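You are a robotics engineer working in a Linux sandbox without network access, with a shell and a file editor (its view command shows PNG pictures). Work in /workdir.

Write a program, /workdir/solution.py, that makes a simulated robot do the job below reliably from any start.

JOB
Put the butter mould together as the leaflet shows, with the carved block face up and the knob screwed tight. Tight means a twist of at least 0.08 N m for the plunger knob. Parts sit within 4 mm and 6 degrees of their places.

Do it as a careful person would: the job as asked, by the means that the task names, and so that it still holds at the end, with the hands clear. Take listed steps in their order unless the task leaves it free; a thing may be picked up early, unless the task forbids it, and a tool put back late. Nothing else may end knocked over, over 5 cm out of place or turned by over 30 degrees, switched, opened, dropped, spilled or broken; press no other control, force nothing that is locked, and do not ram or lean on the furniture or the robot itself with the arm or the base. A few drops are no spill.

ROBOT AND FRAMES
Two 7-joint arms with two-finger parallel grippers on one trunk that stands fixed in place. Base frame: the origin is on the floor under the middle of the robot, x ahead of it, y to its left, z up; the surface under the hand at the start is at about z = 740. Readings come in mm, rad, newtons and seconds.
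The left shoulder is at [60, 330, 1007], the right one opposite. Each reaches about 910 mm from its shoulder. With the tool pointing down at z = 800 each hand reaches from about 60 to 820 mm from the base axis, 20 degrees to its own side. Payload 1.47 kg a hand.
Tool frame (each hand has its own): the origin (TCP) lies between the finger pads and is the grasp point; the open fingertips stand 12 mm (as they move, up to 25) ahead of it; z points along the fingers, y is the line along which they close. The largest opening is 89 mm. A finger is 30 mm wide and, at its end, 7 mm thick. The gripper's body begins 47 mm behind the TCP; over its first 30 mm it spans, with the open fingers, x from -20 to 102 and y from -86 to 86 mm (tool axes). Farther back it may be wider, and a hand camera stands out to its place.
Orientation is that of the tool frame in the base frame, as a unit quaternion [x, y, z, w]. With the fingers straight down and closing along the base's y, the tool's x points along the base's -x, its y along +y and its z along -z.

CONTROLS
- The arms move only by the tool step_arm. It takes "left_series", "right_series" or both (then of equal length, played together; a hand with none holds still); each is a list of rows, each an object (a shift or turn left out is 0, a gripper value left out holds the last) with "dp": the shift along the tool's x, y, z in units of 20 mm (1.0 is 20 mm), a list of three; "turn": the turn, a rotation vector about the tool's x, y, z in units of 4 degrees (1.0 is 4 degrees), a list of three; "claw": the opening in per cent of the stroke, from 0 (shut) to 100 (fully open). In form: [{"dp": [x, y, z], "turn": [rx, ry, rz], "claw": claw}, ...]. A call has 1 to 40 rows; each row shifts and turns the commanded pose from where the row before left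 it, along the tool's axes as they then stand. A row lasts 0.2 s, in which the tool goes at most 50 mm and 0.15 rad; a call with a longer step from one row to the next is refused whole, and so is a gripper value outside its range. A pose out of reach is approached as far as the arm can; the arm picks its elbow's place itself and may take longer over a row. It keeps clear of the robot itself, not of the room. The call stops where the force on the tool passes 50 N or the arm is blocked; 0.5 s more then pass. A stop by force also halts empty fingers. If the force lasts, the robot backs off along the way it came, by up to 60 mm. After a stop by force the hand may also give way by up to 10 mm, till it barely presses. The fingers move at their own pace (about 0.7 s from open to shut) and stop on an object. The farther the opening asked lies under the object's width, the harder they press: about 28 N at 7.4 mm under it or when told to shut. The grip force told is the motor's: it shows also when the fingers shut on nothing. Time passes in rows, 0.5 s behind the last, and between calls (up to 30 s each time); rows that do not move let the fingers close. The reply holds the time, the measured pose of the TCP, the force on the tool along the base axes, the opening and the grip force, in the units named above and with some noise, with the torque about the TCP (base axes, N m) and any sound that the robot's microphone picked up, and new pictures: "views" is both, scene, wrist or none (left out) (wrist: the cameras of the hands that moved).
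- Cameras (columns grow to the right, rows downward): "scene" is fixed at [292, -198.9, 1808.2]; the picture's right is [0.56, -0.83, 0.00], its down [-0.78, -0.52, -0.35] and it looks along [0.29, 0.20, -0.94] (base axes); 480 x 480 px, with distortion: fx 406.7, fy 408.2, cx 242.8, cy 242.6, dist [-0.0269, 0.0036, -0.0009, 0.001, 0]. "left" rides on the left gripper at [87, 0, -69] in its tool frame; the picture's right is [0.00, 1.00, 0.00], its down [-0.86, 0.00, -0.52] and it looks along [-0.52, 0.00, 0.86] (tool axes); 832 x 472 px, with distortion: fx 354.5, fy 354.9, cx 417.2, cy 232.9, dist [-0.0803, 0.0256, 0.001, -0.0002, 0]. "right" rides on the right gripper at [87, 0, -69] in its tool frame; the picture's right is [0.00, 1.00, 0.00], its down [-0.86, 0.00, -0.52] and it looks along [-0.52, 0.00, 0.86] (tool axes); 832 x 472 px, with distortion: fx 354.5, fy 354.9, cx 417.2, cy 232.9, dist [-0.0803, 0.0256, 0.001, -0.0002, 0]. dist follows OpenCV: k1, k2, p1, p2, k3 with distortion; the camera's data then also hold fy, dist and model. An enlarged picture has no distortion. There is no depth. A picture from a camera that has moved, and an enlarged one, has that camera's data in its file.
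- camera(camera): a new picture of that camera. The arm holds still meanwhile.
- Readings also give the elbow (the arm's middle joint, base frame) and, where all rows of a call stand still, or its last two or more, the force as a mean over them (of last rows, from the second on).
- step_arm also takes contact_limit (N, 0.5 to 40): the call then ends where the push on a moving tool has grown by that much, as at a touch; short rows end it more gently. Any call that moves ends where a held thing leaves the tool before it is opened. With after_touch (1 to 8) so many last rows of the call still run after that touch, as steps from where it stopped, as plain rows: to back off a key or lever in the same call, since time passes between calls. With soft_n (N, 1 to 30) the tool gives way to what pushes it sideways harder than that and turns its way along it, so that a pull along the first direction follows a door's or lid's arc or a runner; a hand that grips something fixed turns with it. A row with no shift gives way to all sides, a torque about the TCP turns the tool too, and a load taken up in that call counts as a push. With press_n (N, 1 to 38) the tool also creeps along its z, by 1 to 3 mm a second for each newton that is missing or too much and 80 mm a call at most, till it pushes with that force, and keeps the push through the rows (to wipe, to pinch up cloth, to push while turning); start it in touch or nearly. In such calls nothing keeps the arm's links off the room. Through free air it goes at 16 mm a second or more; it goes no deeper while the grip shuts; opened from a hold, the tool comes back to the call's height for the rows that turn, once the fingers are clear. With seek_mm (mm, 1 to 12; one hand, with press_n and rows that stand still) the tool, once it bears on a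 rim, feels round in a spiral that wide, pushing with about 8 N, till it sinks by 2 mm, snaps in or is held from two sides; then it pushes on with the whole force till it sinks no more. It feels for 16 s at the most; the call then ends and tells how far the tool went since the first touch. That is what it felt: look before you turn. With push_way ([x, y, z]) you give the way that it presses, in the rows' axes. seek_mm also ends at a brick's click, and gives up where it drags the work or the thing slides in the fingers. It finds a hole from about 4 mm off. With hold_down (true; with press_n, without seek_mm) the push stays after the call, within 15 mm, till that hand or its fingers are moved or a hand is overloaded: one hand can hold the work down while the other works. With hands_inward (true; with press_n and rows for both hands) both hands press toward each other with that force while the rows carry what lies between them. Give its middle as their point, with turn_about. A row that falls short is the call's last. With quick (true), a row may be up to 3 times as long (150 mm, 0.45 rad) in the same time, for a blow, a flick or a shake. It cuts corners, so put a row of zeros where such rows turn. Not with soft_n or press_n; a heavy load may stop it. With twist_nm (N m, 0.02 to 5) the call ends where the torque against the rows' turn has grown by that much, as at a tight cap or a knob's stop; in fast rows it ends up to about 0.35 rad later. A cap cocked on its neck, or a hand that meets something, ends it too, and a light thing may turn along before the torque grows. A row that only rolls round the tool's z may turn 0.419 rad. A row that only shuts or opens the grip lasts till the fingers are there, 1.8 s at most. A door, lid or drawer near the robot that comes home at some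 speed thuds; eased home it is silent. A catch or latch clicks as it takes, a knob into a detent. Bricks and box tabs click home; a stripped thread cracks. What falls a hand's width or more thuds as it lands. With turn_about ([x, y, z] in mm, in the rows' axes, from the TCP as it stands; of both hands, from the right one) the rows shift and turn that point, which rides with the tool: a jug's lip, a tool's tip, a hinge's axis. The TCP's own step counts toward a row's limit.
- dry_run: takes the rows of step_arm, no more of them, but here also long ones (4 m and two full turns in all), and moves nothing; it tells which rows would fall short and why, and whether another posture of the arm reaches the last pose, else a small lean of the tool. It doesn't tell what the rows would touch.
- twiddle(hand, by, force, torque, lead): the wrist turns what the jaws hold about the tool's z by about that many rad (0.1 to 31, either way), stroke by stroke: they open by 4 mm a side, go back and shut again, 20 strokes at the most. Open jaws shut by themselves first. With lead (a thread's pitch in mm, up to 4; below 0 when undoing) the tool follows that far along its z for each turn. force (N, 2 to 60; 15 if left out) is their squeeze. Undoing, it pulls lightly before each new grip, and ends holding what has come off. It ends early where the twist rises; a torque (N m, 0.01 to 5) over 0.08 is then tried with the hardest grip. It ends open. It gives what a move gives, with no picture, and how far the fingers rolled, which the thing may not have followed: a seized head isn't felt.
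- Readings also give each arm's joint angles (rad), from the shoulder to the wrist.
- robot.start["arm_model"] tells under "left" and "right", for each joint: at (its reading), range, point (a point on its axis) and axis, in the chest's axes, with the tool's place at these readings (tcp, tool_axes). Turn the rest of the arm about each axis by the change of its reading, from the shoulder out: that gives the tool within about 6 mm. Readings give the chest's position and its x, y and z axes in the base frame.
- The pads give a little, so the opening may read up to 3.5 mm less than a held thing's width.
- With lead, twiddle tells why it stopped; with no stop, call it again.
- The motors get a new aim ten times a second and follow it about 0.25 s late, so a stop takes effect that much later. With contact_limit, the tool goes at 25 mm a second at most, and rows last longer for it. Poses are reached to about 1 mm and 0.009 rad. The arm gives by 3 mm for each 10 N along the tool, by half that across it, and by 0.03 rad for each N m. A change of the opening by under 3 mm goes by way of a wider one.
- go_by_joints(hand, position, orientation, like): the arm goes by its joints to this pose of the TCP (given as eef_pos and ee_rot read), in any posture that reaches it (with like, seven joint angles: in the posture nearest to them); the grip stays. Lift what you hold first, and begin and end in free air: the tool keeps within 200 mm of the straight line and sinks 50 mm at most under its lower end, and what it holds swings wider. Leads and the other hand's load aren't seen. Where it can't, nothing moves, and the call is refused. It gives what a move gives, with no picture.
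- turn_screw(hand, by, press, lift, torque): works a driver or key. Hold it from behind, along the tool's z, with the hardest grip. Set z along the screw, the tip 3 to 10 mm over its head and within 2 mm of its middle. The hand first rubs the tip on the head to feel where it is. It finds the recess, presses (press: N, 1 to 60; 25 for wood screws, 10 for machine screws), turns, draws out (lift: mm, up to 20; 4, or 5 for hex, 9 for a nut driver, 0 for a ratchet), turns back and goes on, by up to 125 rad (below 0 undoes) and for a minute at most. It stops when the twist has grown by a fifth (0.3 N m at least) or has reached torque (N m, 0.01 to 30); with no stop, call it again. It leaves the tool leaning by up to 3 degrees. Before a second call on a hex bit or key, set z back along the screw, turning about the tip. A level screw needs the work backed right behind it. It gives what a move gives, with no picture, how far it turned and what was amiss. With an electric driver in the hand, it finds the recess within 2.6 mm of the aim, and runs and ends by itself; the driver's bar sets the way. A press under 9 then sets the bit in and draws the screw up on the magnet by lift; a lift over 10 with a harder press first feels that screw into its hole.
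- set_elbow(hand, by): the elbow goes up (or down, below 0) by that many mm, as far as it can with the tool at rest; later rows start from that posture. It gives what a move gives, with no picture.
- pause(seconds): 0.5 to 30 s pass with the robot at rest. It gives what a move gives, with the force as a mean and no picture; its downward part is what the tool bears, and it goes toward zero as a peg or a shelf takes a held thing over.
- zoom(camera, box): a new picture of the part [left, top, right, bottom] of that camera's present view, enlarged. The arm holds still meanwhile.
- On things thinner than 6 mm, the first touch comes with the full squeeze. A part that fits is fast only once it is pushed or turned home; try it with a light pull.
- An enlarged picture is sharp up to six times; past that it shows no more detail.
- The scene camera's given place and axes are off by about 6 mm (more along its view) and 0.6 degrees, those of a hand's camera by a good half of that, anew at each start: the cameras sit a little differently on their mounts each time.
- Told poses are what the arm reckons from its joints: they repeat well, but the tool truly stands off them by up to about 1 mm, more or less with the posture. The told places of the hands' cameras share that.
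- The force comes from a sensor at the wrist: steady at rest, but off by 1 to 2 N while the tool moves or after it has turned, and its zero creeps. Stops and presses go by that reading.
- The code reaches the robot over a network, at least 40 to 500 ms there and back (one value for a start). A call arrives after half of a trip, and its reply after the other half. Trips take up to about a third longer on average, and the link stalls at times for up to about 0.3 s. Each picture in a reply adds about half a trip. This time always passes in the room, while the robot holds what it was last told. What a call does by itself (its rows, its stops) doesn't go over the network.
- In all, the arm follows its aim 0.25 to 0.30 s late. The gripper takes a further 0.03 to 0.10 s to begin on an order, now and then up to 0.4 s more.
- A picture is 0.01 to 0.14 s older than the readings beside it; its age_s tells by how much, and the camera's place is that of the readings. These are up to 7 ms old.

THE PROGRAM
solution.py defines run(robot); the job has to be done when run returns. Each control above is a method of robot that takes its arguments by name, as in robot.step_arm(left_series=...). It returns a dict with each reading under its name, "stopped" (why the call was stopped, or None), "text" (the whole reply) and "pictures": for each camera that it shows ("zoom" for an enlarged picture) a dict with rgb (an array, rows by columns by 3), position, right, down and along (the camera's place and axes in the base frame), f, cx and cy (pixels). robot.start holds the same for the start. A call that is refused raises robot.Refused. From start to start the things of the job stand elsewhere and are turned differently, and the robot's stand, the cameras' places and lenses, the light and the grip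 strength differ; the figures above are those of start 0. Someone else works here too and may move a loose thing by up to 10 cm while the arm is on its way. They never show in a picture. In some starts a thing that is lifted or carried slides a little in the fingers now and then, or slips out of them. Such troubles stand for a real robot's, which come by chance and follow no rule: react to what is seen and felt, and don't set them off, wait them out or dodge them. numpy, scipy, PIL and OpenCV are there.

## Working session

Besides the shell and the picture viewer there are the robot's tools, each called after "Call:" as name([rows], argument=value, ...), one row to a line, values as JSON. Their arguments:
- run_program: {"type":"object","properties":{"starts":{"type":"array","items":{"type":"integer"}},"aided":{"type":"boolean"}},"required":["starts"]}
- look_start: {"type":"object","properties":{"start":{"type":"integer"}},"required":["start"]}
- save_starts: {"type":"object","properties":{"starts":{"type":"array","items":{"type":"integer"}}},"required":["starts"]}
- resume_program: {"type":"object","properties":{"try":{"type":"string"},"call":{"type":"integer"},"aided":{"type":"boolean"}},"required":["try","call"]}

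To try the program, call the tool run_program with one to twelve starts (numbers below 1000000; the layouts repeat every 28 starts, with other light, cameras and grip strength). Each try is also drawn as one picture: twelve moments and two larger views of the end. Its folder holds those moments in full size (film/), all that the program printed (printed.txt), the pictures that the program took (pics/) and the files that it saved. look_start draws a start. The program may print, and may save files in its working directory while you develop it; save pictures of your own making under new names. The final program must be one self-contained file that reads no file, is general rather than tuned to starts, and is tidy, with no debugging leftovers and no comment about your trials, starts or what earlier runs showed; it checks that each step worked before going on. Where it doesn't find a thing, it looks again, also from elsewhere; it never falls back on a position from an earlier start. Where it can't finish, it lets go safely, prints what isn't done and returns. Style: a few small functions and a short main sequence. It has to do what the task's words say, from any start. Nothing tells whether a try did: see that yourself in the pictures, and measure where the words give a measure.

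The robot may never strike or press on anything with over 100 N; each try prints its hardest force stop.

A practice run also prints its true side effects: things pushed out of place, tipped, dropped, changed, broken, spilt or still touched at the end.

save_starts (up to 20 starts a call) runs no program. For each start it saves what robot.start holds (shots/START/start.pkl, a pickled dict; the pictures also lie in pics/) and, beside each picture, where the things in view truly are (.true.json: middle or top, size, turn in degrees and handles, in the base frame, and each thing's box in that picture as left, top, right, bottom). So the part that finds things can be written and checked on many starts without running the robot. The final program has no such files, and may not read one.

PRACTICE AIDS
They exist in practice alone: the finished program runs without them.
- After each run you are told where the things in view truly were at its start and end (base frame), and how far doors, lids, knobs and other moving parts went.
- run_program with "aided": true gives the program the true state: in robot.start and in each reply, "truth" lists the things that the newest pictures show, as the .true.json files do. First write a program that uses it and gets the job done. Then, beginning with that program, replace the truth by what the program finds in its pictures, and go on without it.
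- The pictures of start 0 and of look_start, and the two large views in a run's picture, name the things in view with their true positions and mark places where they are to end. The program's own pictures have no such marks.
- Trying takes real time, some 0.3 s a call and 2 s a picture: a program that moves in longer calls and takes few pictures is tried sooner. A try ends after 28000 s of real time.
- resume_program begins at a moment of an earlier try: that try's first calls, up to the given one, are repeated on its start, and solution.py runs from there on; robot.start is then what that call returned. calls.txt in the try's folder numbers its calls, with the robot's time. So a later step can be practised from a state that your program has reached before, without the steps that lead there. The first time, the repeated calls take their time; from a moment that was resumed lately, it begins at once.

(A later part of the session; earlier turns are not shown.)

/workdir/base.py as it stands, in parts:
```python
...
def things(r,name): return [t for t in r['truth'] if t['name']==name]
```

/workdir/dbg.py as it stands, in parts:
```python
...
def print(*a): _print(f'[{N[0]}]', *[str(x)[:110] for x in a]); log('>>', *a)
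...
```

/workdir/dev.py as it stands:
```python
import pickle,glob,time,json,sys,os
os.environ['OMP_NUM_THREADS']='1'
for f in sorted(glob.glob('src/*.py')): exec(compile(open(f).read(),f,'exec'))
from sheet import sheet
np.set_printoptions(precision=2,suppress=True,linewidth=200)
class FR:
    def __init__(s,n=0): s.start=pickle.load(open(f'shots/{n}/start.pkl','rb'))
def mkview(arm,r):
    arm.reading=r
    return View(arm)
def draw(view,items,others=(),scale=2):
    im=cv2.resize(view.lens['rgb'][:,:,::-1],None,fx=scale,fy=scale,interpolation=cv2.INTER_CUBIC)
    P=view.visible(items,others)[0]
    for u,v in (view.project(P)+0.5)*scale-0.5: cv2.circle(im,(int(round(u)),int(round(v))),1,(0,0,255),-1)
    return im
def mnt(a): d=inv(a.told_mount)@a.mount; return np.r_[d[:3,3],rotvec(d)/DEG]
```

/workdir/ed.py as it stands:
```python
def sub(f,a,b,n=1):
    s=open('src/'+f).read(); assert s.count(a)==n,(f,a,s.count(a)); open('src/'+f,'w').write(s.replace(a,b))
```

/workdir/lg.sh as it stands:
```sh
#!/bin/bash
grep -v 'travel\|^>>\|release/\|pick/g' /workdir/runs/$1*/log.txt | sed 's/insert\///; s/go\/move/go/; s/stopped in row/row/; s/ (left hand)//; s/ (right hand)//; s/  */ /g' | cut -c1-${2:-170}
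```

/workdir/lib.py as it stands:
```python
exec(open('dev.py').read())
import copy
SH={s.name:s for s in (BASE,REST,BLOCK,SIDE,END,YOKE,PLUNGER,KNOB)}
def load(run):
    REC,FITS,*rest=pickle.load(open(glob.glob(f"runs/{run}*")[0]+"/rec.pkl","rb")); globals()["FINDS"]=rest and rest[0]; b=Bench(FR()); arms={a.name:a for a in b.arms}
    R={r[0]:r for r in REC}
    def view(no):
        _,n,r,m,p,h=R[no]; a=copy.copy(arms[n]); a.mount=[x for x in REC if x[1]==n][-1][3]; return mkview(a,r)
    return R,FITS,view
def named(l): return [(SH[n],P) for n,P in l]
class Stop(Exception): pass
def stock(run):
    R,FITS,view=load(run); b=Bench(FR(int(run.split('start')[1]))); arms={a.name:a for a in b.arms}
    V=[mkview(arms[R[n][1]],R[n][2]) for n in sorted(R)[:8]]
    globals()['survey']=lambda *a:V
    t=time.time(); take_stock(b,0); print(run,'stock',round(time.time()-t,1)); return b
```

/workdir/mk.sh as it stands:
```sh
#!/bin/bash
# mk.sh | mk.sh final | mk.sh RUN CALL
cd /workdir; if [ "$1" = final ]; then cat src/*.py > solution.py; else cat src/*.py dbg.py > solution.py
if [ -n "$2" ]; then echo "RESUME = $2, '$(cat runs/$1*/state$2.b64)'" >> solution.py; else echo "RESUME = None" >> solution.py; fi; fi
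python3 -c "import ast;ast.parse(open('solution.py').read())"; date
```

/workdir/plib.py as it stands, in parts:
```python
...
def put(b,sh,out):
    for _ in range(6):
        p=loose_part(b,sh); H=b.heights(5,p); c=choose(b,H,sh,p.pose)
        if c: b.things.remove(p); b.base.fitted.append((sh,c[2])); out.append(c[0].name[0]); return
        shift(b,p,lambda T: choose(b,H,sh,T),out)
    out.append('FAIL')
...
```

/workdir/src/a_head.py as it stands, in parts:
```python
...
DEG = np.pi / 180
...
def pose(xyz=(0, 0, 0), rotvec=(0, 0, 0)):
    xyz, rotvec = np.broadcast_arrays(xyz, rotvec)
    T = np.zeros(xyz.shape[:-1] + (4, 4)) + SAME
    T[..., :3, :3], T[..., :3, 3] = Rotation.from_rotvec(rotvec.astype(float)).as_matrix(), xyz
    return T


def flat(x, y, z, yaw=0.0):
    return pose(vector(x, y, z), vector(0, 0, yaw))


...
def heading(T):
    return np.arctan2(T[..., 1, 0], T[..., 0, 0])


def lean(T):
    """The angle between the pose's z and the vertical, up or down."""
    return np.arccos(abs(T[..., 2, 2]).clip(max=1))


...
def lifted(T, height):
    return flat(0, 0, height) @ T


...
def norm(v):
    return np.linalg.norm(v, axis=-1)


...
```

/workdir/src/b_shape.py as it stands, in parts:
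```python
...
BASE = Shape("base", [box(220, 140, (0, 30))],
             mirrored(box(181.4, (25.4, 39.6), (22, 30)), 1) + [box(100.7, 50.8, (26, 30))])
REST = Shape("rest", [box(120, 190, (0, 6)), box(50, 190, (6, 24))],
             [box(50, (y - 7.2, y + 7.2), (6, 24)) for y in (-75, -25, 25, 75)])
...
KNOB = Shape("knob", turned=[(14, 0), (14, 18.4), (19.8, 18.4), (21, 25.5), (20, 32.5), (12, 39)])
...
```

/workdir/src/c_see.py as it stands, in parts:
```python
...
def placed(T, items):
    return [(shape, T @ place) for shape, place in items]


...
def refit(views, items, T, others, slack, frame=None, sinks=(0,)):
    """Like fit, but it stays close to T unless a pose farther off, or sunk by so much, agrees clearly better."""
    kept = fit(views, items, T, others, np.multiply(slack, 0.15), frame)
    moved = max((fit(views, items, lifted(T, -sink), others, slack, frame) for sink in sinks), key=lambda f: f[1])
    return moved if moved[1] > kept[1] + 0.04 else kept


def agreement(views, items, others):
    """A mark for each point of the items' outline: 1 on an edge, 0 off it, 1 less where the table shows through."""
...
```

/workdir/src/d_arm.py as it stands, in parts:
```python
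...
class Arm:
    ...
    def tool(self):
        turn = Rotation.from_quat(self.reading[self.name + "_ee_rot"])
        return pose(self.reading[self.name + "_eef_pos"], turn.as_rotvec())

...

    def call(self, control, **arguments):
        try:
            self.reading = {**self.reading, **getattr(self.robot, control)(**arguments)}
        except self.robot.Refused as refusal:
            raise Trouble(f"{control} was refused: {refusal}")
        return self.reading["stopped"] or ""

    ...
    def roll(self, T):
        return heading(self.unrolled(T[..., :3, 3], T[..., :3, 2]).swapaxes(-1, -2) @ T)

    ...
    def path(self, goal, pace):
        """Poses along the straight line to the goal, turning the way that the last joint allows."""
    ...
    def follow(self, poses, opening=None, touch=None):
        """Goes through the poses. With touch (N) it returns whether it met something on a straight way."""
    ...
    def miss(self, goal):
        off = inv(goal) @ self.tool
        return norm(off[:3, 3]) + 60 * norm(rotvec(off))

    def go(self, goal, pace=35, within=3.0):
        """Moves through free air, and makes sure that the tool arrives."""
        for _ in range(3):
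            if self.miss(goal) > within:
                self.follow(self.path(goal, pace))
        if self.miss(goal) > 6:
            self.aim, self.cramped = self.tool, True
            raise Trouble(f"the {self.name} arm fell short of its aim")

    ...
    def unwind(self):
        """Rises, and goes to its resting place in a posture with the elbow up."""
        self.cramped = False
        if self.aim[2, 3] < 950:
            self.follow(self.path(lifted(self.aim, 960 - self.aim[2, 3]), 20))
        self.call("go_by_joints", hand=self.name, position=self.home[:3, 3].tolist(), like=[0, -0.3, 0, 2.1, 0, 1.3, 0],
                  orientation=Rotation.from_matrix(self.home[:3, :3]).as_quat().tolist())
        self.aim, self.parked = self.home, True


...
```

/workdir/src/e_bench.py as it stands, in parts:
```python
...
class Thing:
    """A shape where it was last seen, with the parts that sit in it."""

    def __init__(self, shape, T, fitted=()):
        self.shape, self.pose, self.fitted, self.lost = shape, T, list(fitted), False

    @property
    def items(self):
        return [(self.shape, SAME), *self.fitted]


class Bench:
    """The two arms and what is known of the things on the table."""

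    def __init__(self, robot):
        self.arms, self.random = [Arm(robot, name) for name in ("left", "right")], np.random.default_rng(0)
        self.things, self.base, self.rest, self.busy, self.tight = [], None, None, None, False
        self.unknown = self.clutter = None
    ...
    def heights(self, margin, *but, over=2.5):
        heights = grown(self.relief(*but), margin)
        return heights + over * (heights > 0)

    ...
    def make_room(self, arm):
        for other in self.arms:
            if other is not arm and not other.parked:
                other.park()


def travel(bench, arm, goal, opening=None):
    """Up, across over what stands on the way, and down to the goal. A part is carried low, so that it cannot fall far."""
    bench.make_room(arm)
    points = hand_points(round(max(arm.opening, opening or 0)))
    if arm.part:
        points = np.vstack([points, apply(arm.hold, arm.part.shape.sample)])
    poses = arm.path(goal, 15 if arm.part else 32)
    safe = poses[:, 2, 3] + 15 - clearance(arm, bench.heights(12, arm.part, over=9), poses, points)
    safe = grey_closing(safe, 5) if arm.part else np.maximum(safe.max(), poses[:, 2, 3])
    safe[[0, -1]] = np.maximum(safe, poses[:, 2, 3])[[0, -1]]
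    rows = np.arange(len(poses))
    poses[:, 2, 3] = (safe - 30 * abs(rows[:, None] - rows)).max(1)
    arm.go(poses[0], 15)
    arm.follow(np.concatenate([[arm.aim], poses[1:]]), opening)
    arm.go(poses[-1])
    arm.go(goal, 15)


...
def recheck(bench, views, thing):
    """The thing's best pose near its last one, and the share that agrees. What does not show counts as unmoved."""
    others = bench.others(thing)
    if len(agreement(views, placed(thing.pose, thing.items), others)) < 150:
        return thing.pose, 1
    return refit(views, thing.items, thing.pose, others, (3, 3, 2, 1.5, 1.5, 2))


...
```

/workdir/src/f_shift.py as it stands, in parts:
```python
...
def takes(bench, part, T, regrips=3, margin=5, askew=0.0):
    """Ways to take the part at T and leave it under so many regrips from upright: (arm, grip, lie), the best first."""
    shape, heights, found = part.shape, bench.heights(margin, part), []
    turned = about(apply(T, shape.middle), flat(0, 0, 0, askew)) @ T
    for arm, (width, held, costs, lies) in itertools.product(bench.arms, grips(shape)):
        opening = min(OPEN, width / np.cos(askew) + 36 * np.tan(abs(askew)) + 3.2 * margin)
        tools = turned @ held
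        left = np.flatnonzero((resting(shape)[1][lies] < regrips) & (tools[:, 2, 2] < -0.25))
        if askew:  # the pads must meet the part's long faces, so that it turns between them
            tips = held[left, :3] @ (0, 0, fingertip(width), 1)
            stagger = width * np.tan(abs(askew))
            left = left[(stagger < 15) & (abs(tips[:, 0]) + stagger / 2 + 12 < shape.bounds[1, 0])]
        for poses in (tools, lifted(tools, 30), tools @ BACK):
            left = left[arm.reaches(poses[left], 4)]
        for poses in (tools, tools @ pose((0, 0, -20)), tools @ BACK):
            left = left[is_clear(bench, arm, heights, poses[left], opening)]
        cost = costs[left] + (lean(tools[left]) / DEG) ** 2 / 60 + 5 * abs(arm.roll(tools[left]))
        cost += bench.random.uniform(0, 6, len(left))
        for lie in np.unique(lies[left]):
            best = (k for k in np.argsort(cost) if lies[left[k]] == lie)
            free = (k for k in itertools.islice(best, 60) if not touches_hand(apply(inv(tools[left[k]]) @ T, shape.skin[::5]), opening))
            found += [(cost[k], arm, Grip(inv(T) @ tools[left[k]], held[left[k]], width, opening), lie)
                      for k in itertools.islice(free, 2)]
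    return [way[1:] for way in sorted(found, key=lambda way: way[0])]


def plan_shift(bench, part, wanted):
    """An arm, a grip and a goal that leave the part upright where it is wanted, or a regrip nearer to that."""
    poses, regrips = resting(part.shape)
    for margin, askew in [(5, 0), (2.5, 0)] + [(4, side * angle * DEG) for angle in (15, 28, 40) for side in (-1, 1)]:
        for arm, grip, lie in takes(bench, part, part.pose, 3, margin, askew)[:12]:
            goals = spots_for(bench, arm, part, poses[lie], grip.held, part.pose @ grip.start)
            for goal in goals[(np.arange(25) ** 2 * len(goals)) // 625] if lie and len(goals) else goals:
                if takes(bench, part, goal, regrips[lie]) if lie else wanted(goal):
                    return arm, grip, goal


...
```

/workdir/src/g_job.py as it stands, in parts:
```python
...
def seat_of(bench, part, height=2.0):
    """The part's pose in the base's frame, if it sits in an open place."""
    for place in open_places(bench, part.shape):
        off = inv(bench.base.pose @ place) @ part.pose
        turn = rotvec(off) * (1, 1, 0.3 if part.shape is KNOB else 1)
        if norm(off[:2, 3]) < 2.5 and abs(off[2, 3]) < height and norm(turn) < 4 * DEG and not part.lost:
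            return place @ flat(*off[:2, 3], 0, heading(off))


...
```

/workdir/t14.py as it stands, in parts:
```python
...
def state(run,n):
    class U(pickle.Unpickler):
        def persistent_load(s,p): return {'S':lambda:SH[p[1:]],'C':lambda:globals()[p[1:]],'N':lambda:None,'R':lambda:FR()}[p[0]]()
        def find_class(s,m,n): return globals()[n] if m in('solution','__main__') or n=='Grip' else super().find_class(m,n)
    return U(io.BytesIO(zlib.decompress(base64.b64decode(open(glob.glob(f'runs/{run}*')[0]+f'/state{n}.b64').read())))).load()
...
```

```bash
cd /workdir && grep -h '^20[5-9] \|^21[0-9] \|^22[0-9] ' runs/027*/log.txt | sed 's/  */ /g' | cut -c1-200; grep -h '^53[5-8] ' runs/028*/log.txt | sed 's/  */ /g' | cut -c1-200;  grep -h '^77[5-9] \|^78[0-3] ' runs/029*/log.txt | sed 's/  */ /g' | cut -c1-200; cat > t19.py <<'EOF'
exec(open('lib.py').read()); __name__='x'; exec(open('t14.py').read())
for run,n in (('027',206),('027',212),('028',627),('029',776),('029',781)):
    b=state(run,n)
    for a in b.arms:
        print(run,n,a.name,np.round(a.reading[a.name+'_joint angles'],2),'elbow',a.reading[a.name+'_elbow'],a.tool[:3,3],'roll',round(a.roll(a.tool)/DEG),'lean',round(lean(a.tool)/DEG), a.cramped)
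    print([(t.shape.name,t.pose[:3,3].round()) for t in b.things[2:]])
print([np.round(r,2) for r in FR().start['arm_model']['left']['range']])
EOF
python3 t19.py
```

```text
205 423s/515 l release/go 5 [473.3 107. 864.2] F [-0.5 -0.1 -0.7] M [ 0.03 -0.07 0. ] w 21.1 0.0 
207 425s/518 l pick/travel/make_room/park/go 3 [472.8 107.5 959.2] F [-0.5 -0.2 -0.8] M [ 0.04 -0.08 0. ] w 21.1 0.1 
208 428s/520 l pick/travel/make_room/park/go 8 [ 399.9 430.2 1030.6] F [-0.4 0.1 -0.2] M [ 0. -0.06 0. ] w 21.1 0.0 
209 432s/523 r pick/travel 23 [354.1 9.3 913.7] F [-0.1 0.4 0.3] M [-0.05 -0.01 0.02] w 27.9 0.0 
210 433s/524 r pick/travel/go 4 [353. 9.3 913.1] F [0.1 0.2 0.4] M [-0.04 0.02 0.02] w 27.9 0.0 
211 434s/525 r pick/travel/go 4 [353.1 10.8 911.9] F [0. 0.3 0.4] M [-0.05 0.01 0.02] w 27.9 0.0 
212 434s/525 r pick/travel/go 4 [351.4 11.9 911. ] F [0. 0.3 0.2] M [-0.04 0. 0.02] w 27.9 0.1 
213 436s/526 r recover/unwind 3 [351.9 10. 927. ] F [-0.1 0.2 0.3] M [-0.03 0. 0. ] w 27.9 0.0 
214 440s/530 r recover/unwind 0 [ 400.3 -430.3 1030.1] F [-0.1 0.2 0.2] M [-0.03 0. 0.02] w 27.9 0.1 
215 444s/533 l recover/look_again/look_round/travel 16 [398.1 155.1 965.3] F [-0.1 0. 0.1] M [-0.03 -0.02 -0.02] w 88.7 0.1 
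217 448s/536 l recover/look_again/look_round/travel 10 [417.6 202.9 964.6] F [-0.8 -0.2 -0.6] M [ 0.03 -0.13 -0.01] w 88.7 0.0 
219 451s/540 l recover/look_again/look_round/travel 10 [438.9 295.3 964.4] F [-0.5 -0.5 0.2] M [ 0.08 -0.06 0. ] w 88.7 0.1 
221 454s/543 l recover/look_again/look_round/travel 10 [439.6 341.8 965.2] F [-0.2 0.3 0.1] M [-0.06 -0.04 -0.02] w 88.7 0.0 
223 461s/551 l pick/travel/make_room/park/go 14 [ 400.5 429.3 1029.9] F [-0.4 -0.3 -0.6] M [ 0.05 -0.08 -0.01] w 88.7 0.1 
224 466s/554 r pick/travel 23 [330.5 268.4 870.4] F [0.1 0.3 0.5] M [-0.05 0.01 0.01] w 27.9 0.0 
225 467s/555 r pick/travel/go 2 [329.9 269. 845.9] F [-0.1 0.3 0.4] M [-0.05 -0.01 0.02] w 27.9 0.0 
227 470s/559 r pick/feel 9 [330.3 269.1 800.8] F [ 0.1 0.2 -0.1] M [-0.03 0.02 0.01] w 27.9 0.1 
228 472s/560 r pick/grip 2 [330.3 269.7 801.6] F [-0.1 0. 0.2] M [-0.03 -0.01 0. ] w 11.9 23.1 
535 1116s/1328 l shift_part/pick/travel 26 [645.3 240.6 889.9] F [-1.7 0.5 0.6] M [ 0.01 -0.15 0.11] w 40.5 0.1 
536 1117s/1330 l shift_part/pick/travel/go 5 [648.5 244.9 834.1] F [-1.8 2.8 16.6] M [-0.15 -0.63 0.17] w 42.5 5.4 
537 1118s/1332 l shift_part/pick/travel/go 1 [647.4 244.6 833.9] F [-1.8 4. 23.9] M [-0.28 -0.84 0.15] w 43.2 7.7 
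538 1120s/1334 l shift_part/pick/travel/go 1 [647.6 244.3 833.7] F [-1.9 4.9 30.3] M [-0.28 -1.04 0.23] w 43.2 10.2 
775 1729s/1402 l release/go 5 [441.9 80.5 895.4] F [-0.3 0.3 0.1] M [-0.05 -0.04 -0.01] w 31.6 0.1 
777 1732s/1408 l shift_part/pick/travel/go 1 [441.8 81. 906.8] F [0.2 0.1 0.4] M [-0.01 0.03 0. ] w 31.6 0.1 
778 1735s/1411 l shift_part/pick/travel 7 [ 448.1 -113.9 906.8] F [-0.1 0.6 0.6] M [-0.11 0.01 0.01] w 57.5 0.1 
779 1736s/1412 l shift_part/pick/travel/go 6 [ 448.4 -112.9 906.3] F [0.5 0.4 0.1] M [-0.07 0.07 0. ] w 57.5 0.2 
780 1738s/1413 l shift_part/pick/travel/go 3 [ 448.1 -113.5 866.7] F [ 0.4 -0.1 0.6] M [0.01 0.06 0. ] w 57.5 0.0 
781 1739s/1414 l shift_part/pick/travel/go 2 [ 447.8 -114.4 848.2] F [-0.5 -0.3 0.5] M [ 0.03 -0.06 0. ] w 57.5 0.1 
782 1740s/1416 l recover/unwind 6 [ 449.6 -113.6 905.3] F [-0.1 -0.4 0.2] M [0.02 0. 0. ] w 57.5 0.1 
783 1745s/1421 l recover/unwind 0 [ 399.8 429.8 1030. ] F [0. 0.2 0.3] M [-0.02 0.01 0.01] w 57.5 0.1 
027 206 left [ 0.26  0.14  0.25  2.2  -0.05  0.81  0.31] elbow [144.0, 294.9, 1290.0] [473.3 107.  864.2] roll -16 lean 0 False
027 206 right [-2.38 -0.21  1.92  1.76 -2.93 -1.31  2.63] elbow [150.9, -311.9, 1290.0] [ 398.  -431.  1028.9] roll -17 lean 0 False
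[('plunger', array([605., -67., 740.])), ('yoke', array([ 612., -369.,  740.])), ('yoke', array([ 700., -208.,  740.])), ('knob', array([ 784., -190.,  740.])), ('end piece', array([330., 269., 740.]))]
027 212 left [-0.07 -0.43 -0.18  2.27 -0.07  1.3  -0.22] elbow [-16.0, 334.0, 1295.0] [ 399.9  430.2 1030.6] roll 17 lean 0 False
027 212 right [-1.47 -1.25  1.44  1.69 -1.9  -1.64  3.06] elbow [82.8, -50.0, 1106.1] [351.4  11.9 911. ] roll 48 lean 1 True
[('plunger', array([605., -67., 740.])), ('yoke', array([ 612., -369.,  740.])), ('yoke', array([ 700., -208.,  740.])), ('knob', array([ 784., -190.,  740.])), ('end piece', array([330., 269., 740.]))]
028 627 left [-0.   -0.44 -0.24  2.27 -0.1   1.3  -0.19] elbow [-17.9, 341.9, 1294.1] [ 400.   430.6 1030.7] roll 17 lean 0 False
028 627 right [ 3.06 -0.93 -1.6   1.22 -0.84  1.53 -0.49] elbow [299.2, -295.9, 1181.8] [ 501.5  115.9 1069.6] roll -56 lean 15 True
[('plunger', array([653., 141., 789.])), ('knob', array([ 784., -190.,  740.])), ('block', array([441.,  79., 766.])), ('side', array([434.,  48., 761.])), ('side', array([449., 111., 762.])), ('end piece', array([386.,  92., 770.])), ('end piece', array([496.,  67., 770.])), ('yoke', array([367.,  96., 793.])), ('yoke', array([515.,  63., 793.]))]
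029 776 left [ 2.3  -0.76 -1.52  2.15 -0.84  1.18  0.7 ] elbow [233.0, 444.0, 1220.1] [441.9  80.5 895.4] roll -5 lean 0 False
029 776 right [-1.08 -0.54  0.63  2.26  0.32  1.35 -0.59] elbow [32.7, -215.0, 1279.8] [ 400.2 -430.7 1029.1] roll -17 lean 0 False
[('knob', array([ 444., -111.,  754.]))]
029 781 left [ 3.06 -1.18 -1.7   1.62 -1.2   1.42  0.71] elbow [337.0, 300.0, 1111.0] [ 447.8 -114.4  848.2] roll -4 lean 1 True
029 781 right [-1.08 -0.54  0.63  2.26  0.32  1.35 -0.59] elbow [32.7, -215.0, 1279.8] [ 400.2 -430.7 1029.1] roll -17 lean 0 False
[('knob', array([ 444., -111.,  754.]))]
[array([-3.05,  3.05]), array([-2.02,  2.06]), array([-3.05,  3.05]), array([-0.05,  3.16]), array([-3.05,  3.05]), array([-1.66,  3.11]), array([-3.05,  3.05])]
```

```bash
cd /workdir && cat > t20.py <<'EOF'
import pickle,glob,numpy as np
for d in sorted(glob.glob('runs/02[1-9]*')):
    REC=pickle.load(open(d+'/rec.pkl','rb'))[0]
    A=np.array([r[2][r[1]+'_joint angles'] for r in REC]); m=abs(A[:,[0,2,4]]).max(1)
    print(d[5:],len(A),'>2.0',(m>2).sum(),'>2.3',(m>2.3).sum(),'>2.6',(m>2.6).sum(),'j6<0',(A[:,5]<0).sum(),'j6<.3',(A[:,5]<.3).sum(),'max',abs(A).max(0).round(1),[r[0] for r,x in zip(REC,m) if x>2.3][:12])
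EOF
python3 t20.py
```

```text
021_start10 53 >2.0 0 >2.3 0 >2.6 0 j6<0 0 j6<.3 0 max [0.7 1.1 1.1 2.5 0.6 1.4 1.9] []Traceback (most recent call last):
  File "/workdir/t20.py", line 3, in <module>
    REC=pickle.load(open(d+'/rec.pkl','rb'))[0]
                    ~~~~^^^^^^^^^^^^^^^^^^^
FileNotFoundError: [Errno 2] No such file or directory: 'runs/022_start10/rec.pkl'
```

```bash
cd /workdir && sed -i "s#glob.glob('runs/02\[1-9\]\*')#[f[:-8] for f in glob.glob('runs/02[1-9]*/rec.pkl')]#" t20.py && python3 t20.py
```

```text
021_start10 53 >2.0 0 >2.3 0 >2.6 0 j6<0 0 j6<.3 0 max [0.7 1.1 1.1 2.5 0.6 1.4 1.9] []
023_start13 119 >2.0 37 >2.3 33 >2.6 23 j6<0 1 j6<.3 1 max [3.1 1.7 2.4 2.8 2.6 1.9 2.6] [191, 205, 212, 221, 228, 250, 252, 254, 256, 258, 260, 262]
024_start18 108 >2.0 4 >2.3 4 >2.6 2 j6<0 3 j6<.3 3 max [2.9 1.7 2.1 2.6 1.2 1.4 2.5] [394, 396, 398, 400]
024_start22 62 >2.0 0 >2.3 0 >2.6 0 j6<0 0 j6<.3 0 max [0.4 1.3 1.1 2.5 0.9 1.4 2.3] []
025_start28 67 >2.0 0 >2.3 0 >2.6 0 j6<0 1 j6<.3 1 max [0.8 1.2 1.1 2.6 0.6 1.4 1.8] []
025_start46 93 >2.0 0 >2.3 0 >2.6 0 j6<0 0 j6<.3 0 max [1.5 1.2 0.9 2.6 1.  1.4 2. ] []
025_start51 62 >2.0 14 >2.3 12 >2.6 11 j6<0 0 j6<.3 0 max [2.9 0.9 2.5 2.6 0.8 1.4 1.9] [147, 149, 155, 158, 161, 165, 167, 172, 197, 200, 203, 205]
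026_start10 262 >2.0 103 >2.3 98 >2.6 48 j6<0 1 j6<.3 1 max [3.1 1.1 2.2 2.7 1.1 1.6 2.3] [278, 281, 307, 309, 315, 318, 321, 329, 332, 338, 340, 345]
027_start10 176 >2.0 82 >2.3 81 >2.6 81 j6<0 0 j6<.3 1 max [3.1 1.4 2.2 2.5 2.8 2.  2.7] [154, 339, 341, 343, 345, 347, 349, 351, 353, 355, 357, 359]
028_start10 111 >2.0 16 >2.3 7 >2.6 6 j6<0 0 j6<.3 0 max [3.  1.8 2.2 2.6 2.8 2.1 3.1] [363, 366, 411, 414, 452, 477, 623]
029_start10 115 >2.0 41 >2.3 31 >2.6 20 j6<0 0 j6<.3 0 max [3.1 1.7 2.6 2.5 2.8 2.  2.6] [493, 497, 514, 541, 544, 547, 554, 557, 581, 583, 585, 588]
```

```bash
cd /workdir && cat > /tmp/e9.py <<'EOF'
exec(open('ed.py').read())
sub('d_arm.py','''    def call(self, control''','''    @property
    def pressed(self):
        return norm(self.reading[self.name + "_force"]) > 10

    @property
    def wound(self):
        """Whether the arm has drifted into a posture that leaves its joints little room."""
        angles = np.array(self.reading[self.name + "_joint angles"])
        return abs(angles[[0, 2, 4]]).max() > 2.1 or angles[5] < -0.3

    def call(self, control''')
sub('d_arm.py','''        for _ in range(3):
            if self.miss(goal) > within:
                self.follow(self.path(goal, pace))
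        if self.miss(goal) > 6:
''','''        for again in range(3):
            if self.miss(goal) > within and not (again and self.pressed):
                self.follow(self.path(goal, pace))
        if self.miss(goal) > 6:
''')
sub('d_arm.py','''        if self.aim[2, 3] < 950:
            self.follow(self.path(lifted(self.aim, 960 - self.aim[2, 3]), 20))
''','''        for way in [(0, 0, max(0, 960 - self.aim[2, 3])), (min(0, 500 - self.aim[0, 3]), 0, 0)]:
            if any(way):
                self.follow(self.path(pose(way) @ self.aim, 20))
''')
sub('d_arm.py','"""Rises, and goes to its resting place','"""Rises, draws back, and goes to its resting place')
sub('e_bench.py','''    bench.make_room(arm)
    points''','''    bench.make_room(arm)
    if arm.wound and not arm.part:
        arm.unwind()
    points''')
sub('e_bench.py','''and the share that agrees. What does not show counts as unmoved."""
    others = bench.others(thing)
    if len(agreement(views, placed(thing.pose, thing.items), others)) < 150:
        return thing.pose, 1
    return refit(views, thing.items, thing.pose, others, (3, 3, 2, 1.5, 1.5, 2))
''','''and the share that agrees. What is hidden counts as unmoved."""
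    others, tilt = bench.others(thing), 0 if thing.shape in (BASE, REST) else 1.5
    marks = agreement(views, placed(thing.pose, thing.items), others)
    if len(marks) < 150 or marks.mean() > 0.8:
        return thing.pose, 1
    return refit(views, thing.items, thing.pose, others, (3, 3, 0.5 + tilt, tilt, tilt, 2))
''')
sub('g_job.py','''        if norm(off[:2, 3]) < 2.5 and abs(off[2, 3]) < height and norm(turn) < 4 * DEG and not part.lost:
            return place @ flat(*off[:2, 3], 0, heading(off))
''','''        if norm(off[:2, 3]) < 3.5 and -5 < off[2, 3] < height and norm(turn) < 4 * DEG and not part.lost:
            return place @ flat(*off[:2, 3].clip(-1, 1), 0, heading(off).clip(-DEG, DEG))
''')
sub('f_shift.py','bench.heights(margin, part), []','bench.heights(margin, part, over=min(2.5, 2 * margin - 4)), []')
sub('f_shift.py','''    for margin, askew in [(5, 0), (2.5, 0)] + [(4, side * angle * DEG) for angle in (15, 28, 40) for side in (-1, 1)]:
''','''    for margin, askew in [(5, 0), (2.5, 0), *((4, turn * DEG) for turn in (-15, 15, -28, 28, -40, 40)), (1.5, 0)]:
''')
EOF
python3 /tmp/e9.py; cat > t15.py <<'EOF'
exec(open('plib.py').read()); __name__='x'; exec(open('t14.py').read())
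for n in sys.argv[2:]:
    b=state(sys.argv[1],n); out=[]; put(b,KNOB,out); print(out)
EOF
timeout 250 python3 t15.py 029 570 594 618 & timeout 250 python3 t14.py 026 168 302; wait
```

```text
['[knob l w42/47 lean9>9 d155 up[0,0,1] 3s]', 'r']
['[knob DRAG l 10 [ -23. -128.] 1s]', '[knob r w42/58 lean5>8 d47 up[0,0,1] 2s]', 'r']
['[knob DRAG l 10 [ -65. -113.] 1s]', '[knob r w42/58 lean7>9 d15 up[0,0,1] 1s]', 'l']
168 [171, 173, 175, 177] 17 ['side', 'side', 'end piece', 'end piece', 'yoke', 'yoke', 'plunger', 'knob']
   base False [400.08  99.86 755.  ] 0.0
   rest False [529.08 340.57 752.  ] 0.0
   plunger False [604.72 -67.42 779.5 ] 0.0
   yoke False [ 611.87 -369.35  769.  ] 0.0
   yoke False [ 701.35 -208.03  769.  ] 0.0
   knob False [ 784.47 -190.47  759.5 ] 0.0
   end piece False [349.91  97.45 827.31] 50.7
   side False [399.87  60.52 790.49] 7.9
   side False [401.67 140.78 790.44] 5.4
  strays ['end piece', 'side', 'side']
  plan ('right', 12, np.float64(28.0), np.float64(24.404071129507273), array([390., -90., 740.]), array([0., 0., 1.]))
302 [305, 307, 309, 311] 9 ['side', 'end piece', 'yoke', 'yoke', 'plunger', 'knob']
   base False [400.23  98.66 755.  ] 0.0
   rest False [528.41 340.17 752.  ] 0.0
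   plunger False [604.67 -66.9  779.5 ] 0.0
   yoke False [ 611.87 -369.35  769.  ] 0.0
   yoke False [ 700.58 -208.28  769.  ] 0.0
   knob False [ 784.67 -189.74  759.5 ] 0.0
   end piece False [451.65  94.49 831.83] 54.7
   side False [401.65  57.4  791.57] 4.4
  strays ['end piece', 'side']
  plan ('left', 12, np.float64(28.0), np.float64(38.831158855230704), array([600., 120., 740.]), array([0., 0., 1.]))
```

```bash
cd /workdir && ./mk.sh
```

```text
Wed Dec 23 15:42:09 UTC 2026
```

Call:
run_program(starts=[30,31,35,40])

```text
start 30: the program ran to its end; ended at 723 s after 277 calls; force stops 0; side effects: none; picture: runs/030_start30/film.png
truly, at the start (base frame, mm): mould base middle [631.0, 2.0, 755.0], turned -129.0 degrees; carved block middle [635.0, -236.0, 748.0], turned 40.0 degrees; long side middle [622.0, 292.0, 776.0], turned 90.0 degrees; end piece middle [522.0, 292.0, 778.0], turned -90.0 degrees; mould yoke middle [382.0, -109.0, 769.0], turned -49.0 degrees; long side middle [672.0, 292.0, 776.0], turned 90.0 degrees; end piece middle [572.0, 292.0, 778.0], turned -90.0 degrees; mould yoke middle [456.0, -350.0, 769.0], turned -155.0 degrees; butter plunger middle [842.0, -385.0, 779.0], turned 107.0 degrees; plunger knob middle [772.0, -215.0, 759.0], turned 4.0 degrees; drying rest middle [596.0, 292.0, 752.0], turned -90.0 degrees
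truly, at the end (base frame, mm): mould base middle [501.0, -19.0, 755.0], turned -129.0 degrees; carved block middle [501.0, -18.0, 774.0], turned 51.0 degrees; long side middle [475.0, 2.0, 792.0], turned -129.0 degrees; end piece middle [466.0, -63.0, 802.0], turned -39.0 degrees; mould yoke middle [453.0, -78.0, 822.0], turned -39.0 degrees; long side middle [527.0, -39.0, 792.0], turned 51.0 degrees; end piece middle [536.0, 26.0, 802.0], turned -39.0 degrees; mould yoke middle [549.0, 41.0, 822.0], turned 141.0 degrees; butter plunger middle [501.0, -19.0, 821.0], turned -127.0 degrees; plunger knob middle [501.0, -19.0, 869.0], turned 135.0 degrees; drying rest middle [596.0, 292.0, 752.0], turned -90.0 degrees
[116] the end piece does not go in
[276] The mould is together, and the knob is tight.
real 1055 cpu 48

start 31: the program ran to its end; ended at 849 s after 337 calls; force stops 0; side effects: none; picture: runs/030_start31/film.png
truly, at the start (base frame, mm): mould base middle [507.0, 100.0, 755.0], turned 3.0 degrees; carved block middle [706.0, 173.0, 748.0], turned -18.0 degrees; long side middle [612.0, 349.0, 776.0], turned 96.0 degrees; end piece middle [513.0, 339.0, 778.0], turned -84.0 degrees; mould yoke middle [685.0, -391.0, 769.0], turned 131.0 degrees; long side middle [662.0, 355.0, 776.0], turned 96.0 degrees; end piece middle [562.0, 344.0, 778.0], turned -84.0 degrees; mould yoke middle [770.0, -242.0, 769.0], turned 42.0 degrees; butter plunger middle [764.0, -90.0, 779.0], turned -104.0 degrees; plunger knob middle [870.0, -256.0, 759.0], turned -170.0 degrees; drying rest middle [587.0, 347.0, 752.0], turned -84.0 degrees
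truly, at the end (base frame, mm): mould base middle [440.0, 41.0, 755.0], turned 2.0 degrees; long side middle [438.0, 74.0, 792.0], turned -178.0 degrees; end piece middle [383.0, 39.0, 802.0], turned -88.0 degrees; mould yoke middle [364.0, 38.0, 822.0], turned -88.0 degrees; long side middle [440.0, 8.0, 792.0], turned 2.0 degrees; end piece middle [496.0, 43.0, 802.0], turned -88.0 degrees; mould yoke middle [515.0, 43.0, 822.0], turned 92.0 degrees; butter plunger middle [440.0, 41.0, 821.0], turned 3.0 degrees; plunger knob middle [440.0, 41.0, 869.0], turned -44.0 degrees; drying rest middle [587.0, 347.0, 752.0], turned -84.0 degrees
[71] the side slipped out
[83] the right arm fell short of its aim
[97] the right arm fell short of its aim
[260] the plunger slipped out
[336] The mould is together, and the knob is tight.
real 1192 cpu 66

start 35: the program ran to its end; ended at 703 s after 311 calls; force stops 0; side effects: none; picture: runs/030_start35/film.png
truly, at the start (base frame, mm): mould base middle [535.0, 41.0, 755.0], turned 179.0 degrees; carved block middle [769.0, -42.0, 748.0], turned -10.0 degrees; long side middle [702.0, 298.0, 776.0], turned 114.0 degrees; end piece middle [611.0, 258.0, 778.0], turned -66.0 degrees; mould yoke middle [749.0, -154.0, 769.0], turned 10.0 degrees; long side middle [748.0, 318.0, 776.0], turned 114.0 degrees; end piece middle [657.0, 278.0, 778.0], turned -66.0 degrees; mould yoke middle [858.0, -232.0, 769.0], turned 15.0 degrees; butter plunger middle [572.0, -217.0, 779.0], turned 4.0 degrees; plunger knob middle [587.0, -113.0, 759.0], turned -148.0 degrees; drying rest middle [679.0, 288.0, 752.0], turned -66.0 degrees
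truly, at the end (base frame, mm): mould base middle [480.0, 0.0, 755.0], turned 179.0 degrees; carved block middle [480.0, 0.0, 774.0], turned -1.0 degrees; long side middle [480.0, 33.0, 792.0], turned 179.0 degrees; end piece middle [423.0, 2.0, 802.0], turned -91.0 degrees; mould yoke middle [404.0, 1.0, 822.0], turned 89.0 degrees; long side middle [479.0, -33.0, 792.0], turned -1.0 degrees; end piece middle [536.0, 0.0, 802.0], turned -91.0 degrees; mould yoke middle [556.0, -1.0, 822.0], turned 89.0 degrees; butter plunger middle [478.0, 0.0, 821.0], turned 0.0 degrees; plunger knob middle [478.0, 0.0, 869.0], turned -54.0 degrees; drying rest middle [679.0, 288.0, 752.0], turned -66.0 degrees
[39] the block slipped out
[202] the yoke slipped out
[310] The mould is together, and the knob is tight.
real 1058 cpu 63

start 40: the program ran to its end; ended at 595 s after 233 calls; force stops 0; side effects: none; picture: runs/030_start40/film.png
truly, at the start (base frame, mm): mould base middle [699.0, 108.0, 755.0], turned 169.0 degrees; carved block middle [468.0, 86.0, 748.0], turned 13.0 degrees; long side middle [710.0, 428.0, 776.0], turned 52.0 degrees; end piece middle [631.0, 491.0, 778.0], turned -128.0 degrees; mould yoke middle [528.0, -36.0, 769.0], turned -174.0 degrees; long side middle [749.0, 397.0, 776.0], turned 52.0 degrees; end piece middle [671.0, 459.0, 778.0], turned -128.0 degrees; mould yoke middle [786.0, -109.0, 769.0], turned 160.0 degrees; butter plunger middle [498.0, -201.0, 779.0], turned 81.0 degrees; plunger knob middle [652.0, -125.0, 759.0], turned 121.0 degrees
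truly, at the end (base frame, mm): mould base middle [443.0, 80.0, 755.0], turned 169.0 degrees; long side middle [436.0, 48.0, 792.0], turned -11.0 degrees; end piece middle [387.0, 90.0, 802.0], turned 79.0 degrees; mould yoke middle [517.0, 66.0, 822.0], turned -101.0 degrees; long side middle [448.0, 112.0, 792.0], turned 169.0 degrees; end piece middle [497.0, 70.0, 802.0], turned 79.0 degrees; mould yoke middle [368.0, 94.0, 822.0], turned -101.0 degrees; butter plunger middle [441.0, 81.0, 821.0], turned 170.0 degrees; plunger knob middle [441.0, 81.0, 869.0], turned -96.0 degrees; drying rest middle [690.0, 444.0, 752.0], turned -128.0 degrees
[232] The mould is together, and the knob is tight.
real 924 cpu 47
```

```bash
cd /workdir; d=runs/030_start30; sed -n '/^9[0-9] /,/^>> the end/p' $d/log.txt | grep -v 'travel' | sed 's/  */ /g; s/stopped in row/row/; s/ (left hand)//' | cut -c1-160 | head -60
```

```text
 fit refit 91 end piece 0.89 [ 0.51 -1.18 -0. ] [0. 0. 0.12]
 fit refit 91 end piece 0.88 [ 0.6 -1.22 -0.03] [0. 0. 0.18]
92 204s/323 l pick/feel 9 [520.7 290.5 806.9] F [ 0. -0.2 0. ] M [0.04 0. 0. ] w 28.4 0.1 
93 206s/325 l pick/grip 2 [520.7 290.5 807.1] F [ 0. -0.3 0.2] M [0.06 0.02 0. ] w 11.9 22.9 
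 fit pick 94 end piece 0.85 [0.17 0.24 0.25] [-0.06 0.02 -0.07]
 fit refit 97 end piece 0.83 [ 0.23 0. -0.45] [ 0. -0.04 -0. ]
 fit refit 97 end piece 0.83 [-0.19 -0.01 -1.96] [ 0.02 -0.48 0. ]
 fit refit 97 end piece 0.86 [-0.99 -0.04 2.57] [-0. 0.51 0. ]
 fit refit 97 end piece 0.86 [-1.04 -0.06 8.41] [-0.01 0.49 -0. ]
 fit refit 97 end piece 0.68 [-0.93 -0.1 1.66] [-0.01 0.45 0. ]
 fit refit 97 end piece 0.68 [-1.16 -0.13 7.27] [-0.02 0.58 0. ]
98 215s/343 l carry/go 3 [463.7 -62.7 894.9] F [-0.4 -0.6 -0.7] M [ 0.1 -0.06 -0.01] w 11.9 23.1 
 fit refit 99 end piece 0.85 [ 0.01 0. -0.13] [ 0. -0.09 -0. ]
 fit refit 99 end piece 0.85 [-0.21 0.04 -1.05] [ 0.06 -0.45 -0. ]
 fit refit 99 end piece 0.84 [-1.2 0.02 2.93] [0.03 0.35 0. ]
 fit refit 99 end piece 0.71 [-1.04 0.04 3.61] [ 0.02 0.39 -0. ]
 fit refit 99 end piece 0.66 [-1.25 0.06 5.14] [0.02 0.54 0. ]
 fit refit 99 end piece 0.63 [-1.01 0.07 1.95] [0.01 0.46 0. ]
 fit sight_base 99 base 0.93 [ 0.64 0.18 -0.43] [ 0.2 -0.06 0.17]
100 217s/347 l insert/line_up/go 2 [464. -63.1 886.9] F [-0.2 -0.6 -0.5] M [ 0.09 -0.01 0. ] w 11.9 22.5 
101 224s/358 l insert/feel 30 [464.3 -63.3 833.9] F [ 0.2 -0.3 0.2] M [ 0.01 -0.02 0. ] w 11.9 23.5 row 29: TOUCH 
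102 231s/371 l insert/jiggle/wipe 30 [464. -63.4 833.9] F [-1.4 0.2 4. ] M [0.07 0.09 0.01] w 11.9 23.4 
103 232s/374 l insert/feel 4 [463.9 -63.4 833.9] F [0.1 0.2 0.7] M [0. 0.01 0.01] w 11.9 22.9 row 3: TOUCH 
104 239s/387 l insert/jiggle/wipe 30 [464.8 -63.1 833.9] F [-0.1 -0.4 3. ] M [0. 0.06 0.02] w 11.9 23.2 
105 240s/389 l insert/feel 4 [465.1 -63.4 833.8] F [ 0.3 -0.1 0.1] M [-0.03 0.03 0. ] w 11.9 22.7 row 2: TOUCH 
106 243s/394 l insert/go 11 [464.5 -62.5 895. ] F [ 0.2 -0.1 -0.2] M [0.02 0.03 0. ] w 11.9 22.7 
 fit refit 107 end piece 0.85 [ 0. 0. -0.11] [ 0. -0.11 -0. ]
 fit refit 107 end piece 0.84 [-0.25 0.05 -1.12] [ 0.07 -0.52 -0. ]
 fit refit 107 end piece 0.86 [-0.97 0.03 3.11] [ 0.03 -0.09 0. ]
 fit refit 107 end piece 0.76 [3.77 0.01 1.63] [-0.01 -3.89 -0.01]
 fit refit 107 end piece 0.71 [-0.18 0.08 5.57] [ 0.04 -0.47 -0. ]
 fit refit 107 end piece 0.68 [-0.44 0.11 3.52] [0.05 0.01 0. ]
 fit sight_base 107 base 0.93 [-0.31 0.08 -0.5 ] [ 0.27 -0.1 0.06]
108 245s/399 l insert/line_up/go 2 [463.6 -63.4 887.2] F [0. 0.3 0.2] M [-0.04 0. 0. ] w 11.9 23.1 
109 246s/400 l insert/line_up/go 1 [465.1 -62.9 886.9] F [ 0. -0.2 0.1] M [ 0.03 0. -0.01] w 11.9 22.9 
110 247s/402 l insert/line_up/go 1 [463.7 -63.5 887.1] F [ 0.1 -0.1 0.3] M [0.02 0.02 0. ] w 11.9 22.7 
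111 254s/413 l insert/feel 31 [464.5 -63.4 834.2] F [0.1 0.2 0.3] M [-0.06 -0.04 -0.01] w 11.9 23.1 row 31: TOUCH 
112 261s/426 l insert/jiggle/wipe 30 [464.5 -63.9 833.9] F [-1.2 1.1 4.7] M [-0.04 -0.08 -0.01] w 11.9 23.1 
113 262s/429 l insert/feel 4 [464.9 -63.8 834.1] F [0. 0.3 0.9] M [0.02 0. 0. ] w 11.9 23.4 row 3: TOUCH 
114 269s/441 l insert/jiggle/wipe 30 [464.1 -63.5 833.7] F [-1.2 0.6 4.4] M [-0.03 -0.02 0.01] w 11.9 22.6 
115 271s/444 l insert/feel 4 [464. -63.7 833.8] F [0.4 0.2 0.7] M [-0.05 -0.04 0. ] w 11.9 23.8 row 3: TOUCH 
116 274s/449 l insert/go 11 [464.4 -63.4 895.7] F [ 0. 0.3 -0.2] M [-0.03 0.01 -0.02] w 11.9 23.3 
>> the end piece does not go in
```

```bash
cd /workdir && d=runs/030_start31; awk '/^6[4-9] /{p=1} /^10[0-9] /{p=0} p' $d/log.txt | grep -v 'fit refit' | sed 's/  */ /g; s/stopped in row/row/; s/ (left hand)//; s/M \[[^]]*\]//' | cut -c1-170 | head -60
```

```text
64 148s/240 l pick/travel 12 [658.5 378.9 870.4] F [-0.3 -0.8 0. ]  w 29.3 0.0 
65 149s/241 l pick/travel/go 2 [659. 378.6 847.6] F [-0.2 -0.9 -0.2]  w 29.3 0.0 
67 152s/245 l pick/feel 9 [659.5 379.9 803.1] F [-0.1 -0.1 0. ]  w 29.3 0.2 
68 153s/248 l pick/grip 2 [659.4 379.9 803. ] F [-0.3 0.2 0. ]  w 12.9 21.3 
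 fit pick 69 side 0.94 [ 0.6 0.08 -0.45] [-0.01 0.07 -0.18]
70 155s/253 l carry/travel/go 3 [659.1 380. 846. ] F [ 0.1 0.1 -1.1]  w 12.9 21.3 
71 160s/259 l carry/travel 29 [550.9 168.7 904.3] F [-0.9 -0.4 0.1]  w 4.9 0.1 row 18: the held thing left the tool 
>> the side slipped out
== state 71 recover () cpu 31
72 161s/260 l recover/look_again/look_round/travel/go 3 [551.6 170.2 942.8] F [-0.1 0.5 -0.2]  w 4.9 0.0 
73 167s/266 l recover/look_again/look_round/travel 23 [489.4 96.1 964.6] F [ 0.3 -0.7 0.3]  w 88.9 0.1 
75 170s/271 l recover/look_again/look_round/travel 10 [573.1 93.3 963.6] F [-0.1 0.6 0.2]  w 88.9 0.1 
77 173s/276 l recover/look_again/look_round/travel 10 [598.7 172.5 965.2] F [0.1 0.3 0. ]  w 88.9 0.1 
79 177s/280 l recover/look_again/look_round/travel 10 [531.8 220.8 965.1] F [-0.2 0.1 0.1]  w 88.9 0.0 
 FIND [74, 76, 78, 80] side 0.93 [603.88 193.89 746.41] near [532.86 150.73 876.8 ] cpu 6
 fit update 74 side 0.93 [ 0.01 0. -0.05] [ 0. -0.02 -0. ]
== state 80 fit_part side cpu 38
 plan side [603.84 193.92 746.5 ] up [-0. 1. 0.] -> ('right', 60, 'lean', 49, 41, array([600., 180., 830.]), 'up', array([-1., 0., 0.])) cpu 1
81 188s/299 l shift_part/pick/travel/make_room/park/go 12 [ 400.6 430. 1030. ] F [-0.2 0.3 0.2]  w 88.9 0.1 
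82 194s/305 r shift_part/pick/travel 21 [585.3 164.9 864. ] F [1. 0.1 1.3]  w 76.0 0.0 
83 196s/307 r shift_part/pick/travel/go 5 [588.2 166.6 803.7] F [ 2.6 1.7 11. ]  w 76.0 0.1 
>> the right arm fell short of its aim
== state 83 recover () cpu 39
84 198s/310 r recover/unwind 8 [584.6 162.9 951.4] F [ 1.3 -0.5 1.2]  w 76.0 0.1 
85 201s/314 r recover/unwind 5 [496.4 163.8 951.5] F [ 1.3 -0.7 1.5]  w 76.0 0.0 
86 204s/316 r recover/unwind 0 [ 399.7 -430.2 1030.4] F [0.6 0.4 0.2]  w 76.0 0.0 
87 208s/320 l recover/look_again/look_round/travel 17 [570.8 133.2 964.9] F [ 0.2 -0.2 0.1]  w 88.9 0.0 
89 211s/325 l recover/look_again/look_round/travel 10 [651.2 144. 965. ] F [-0.1 0.4 0.2]  w 88.9 0.1 
91 214s/331 l recover/look_again/look_round/travel 10 [665.5 226.8 964.8] F [ 0. 0.3 -0.1]  w 88.9 0.0 
93 218s/335 l recover/look_again/look_round/travel 10 [591. 262.9 964.6] F [-0.2 -0.3 0.3]  w 88.9 0.1 
== state 94 fit_part side cpu 39
 plan side [603.84 193.92 746.5 ] up [ 0. 1. -0.] -> ('right', 60, 'lean', 49, 41, array([600., 180., 830.]), 'up', array([-1., 0., 0.])) cpu 0
95 223s/341 l shift_part/pick/travel/make_room/park/go 14 [ 400.4 430.5 1030.9] F [0.1 0.3 0.3]  w 88.9 0.0 
96 228s/346 r shift_part/pick/travel 21 [586.7 164.6 865.5] F [ 1.9 -1.1 1.1]  w 76.0 0.1 
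97 230s/348 r shift_part/pick/travel/go 5 [586.9 164.8 805.8] F [ 5.2 1.6 12.3]  w 76.0 0.1 
>> the right arm fell short of its aim
== state 97 recover () cpu 40
98 232s/352 r recover/unwind 8 [585. 165.5 950.4] F [ 1.3 -0.5 2. ]  w 76.0 0.0 
99 234s/354 r recover/unwind 5 [498.6 165.3 950.2] F [ 1.5 -0.4 1.7]  w 76.0 0.0 
```

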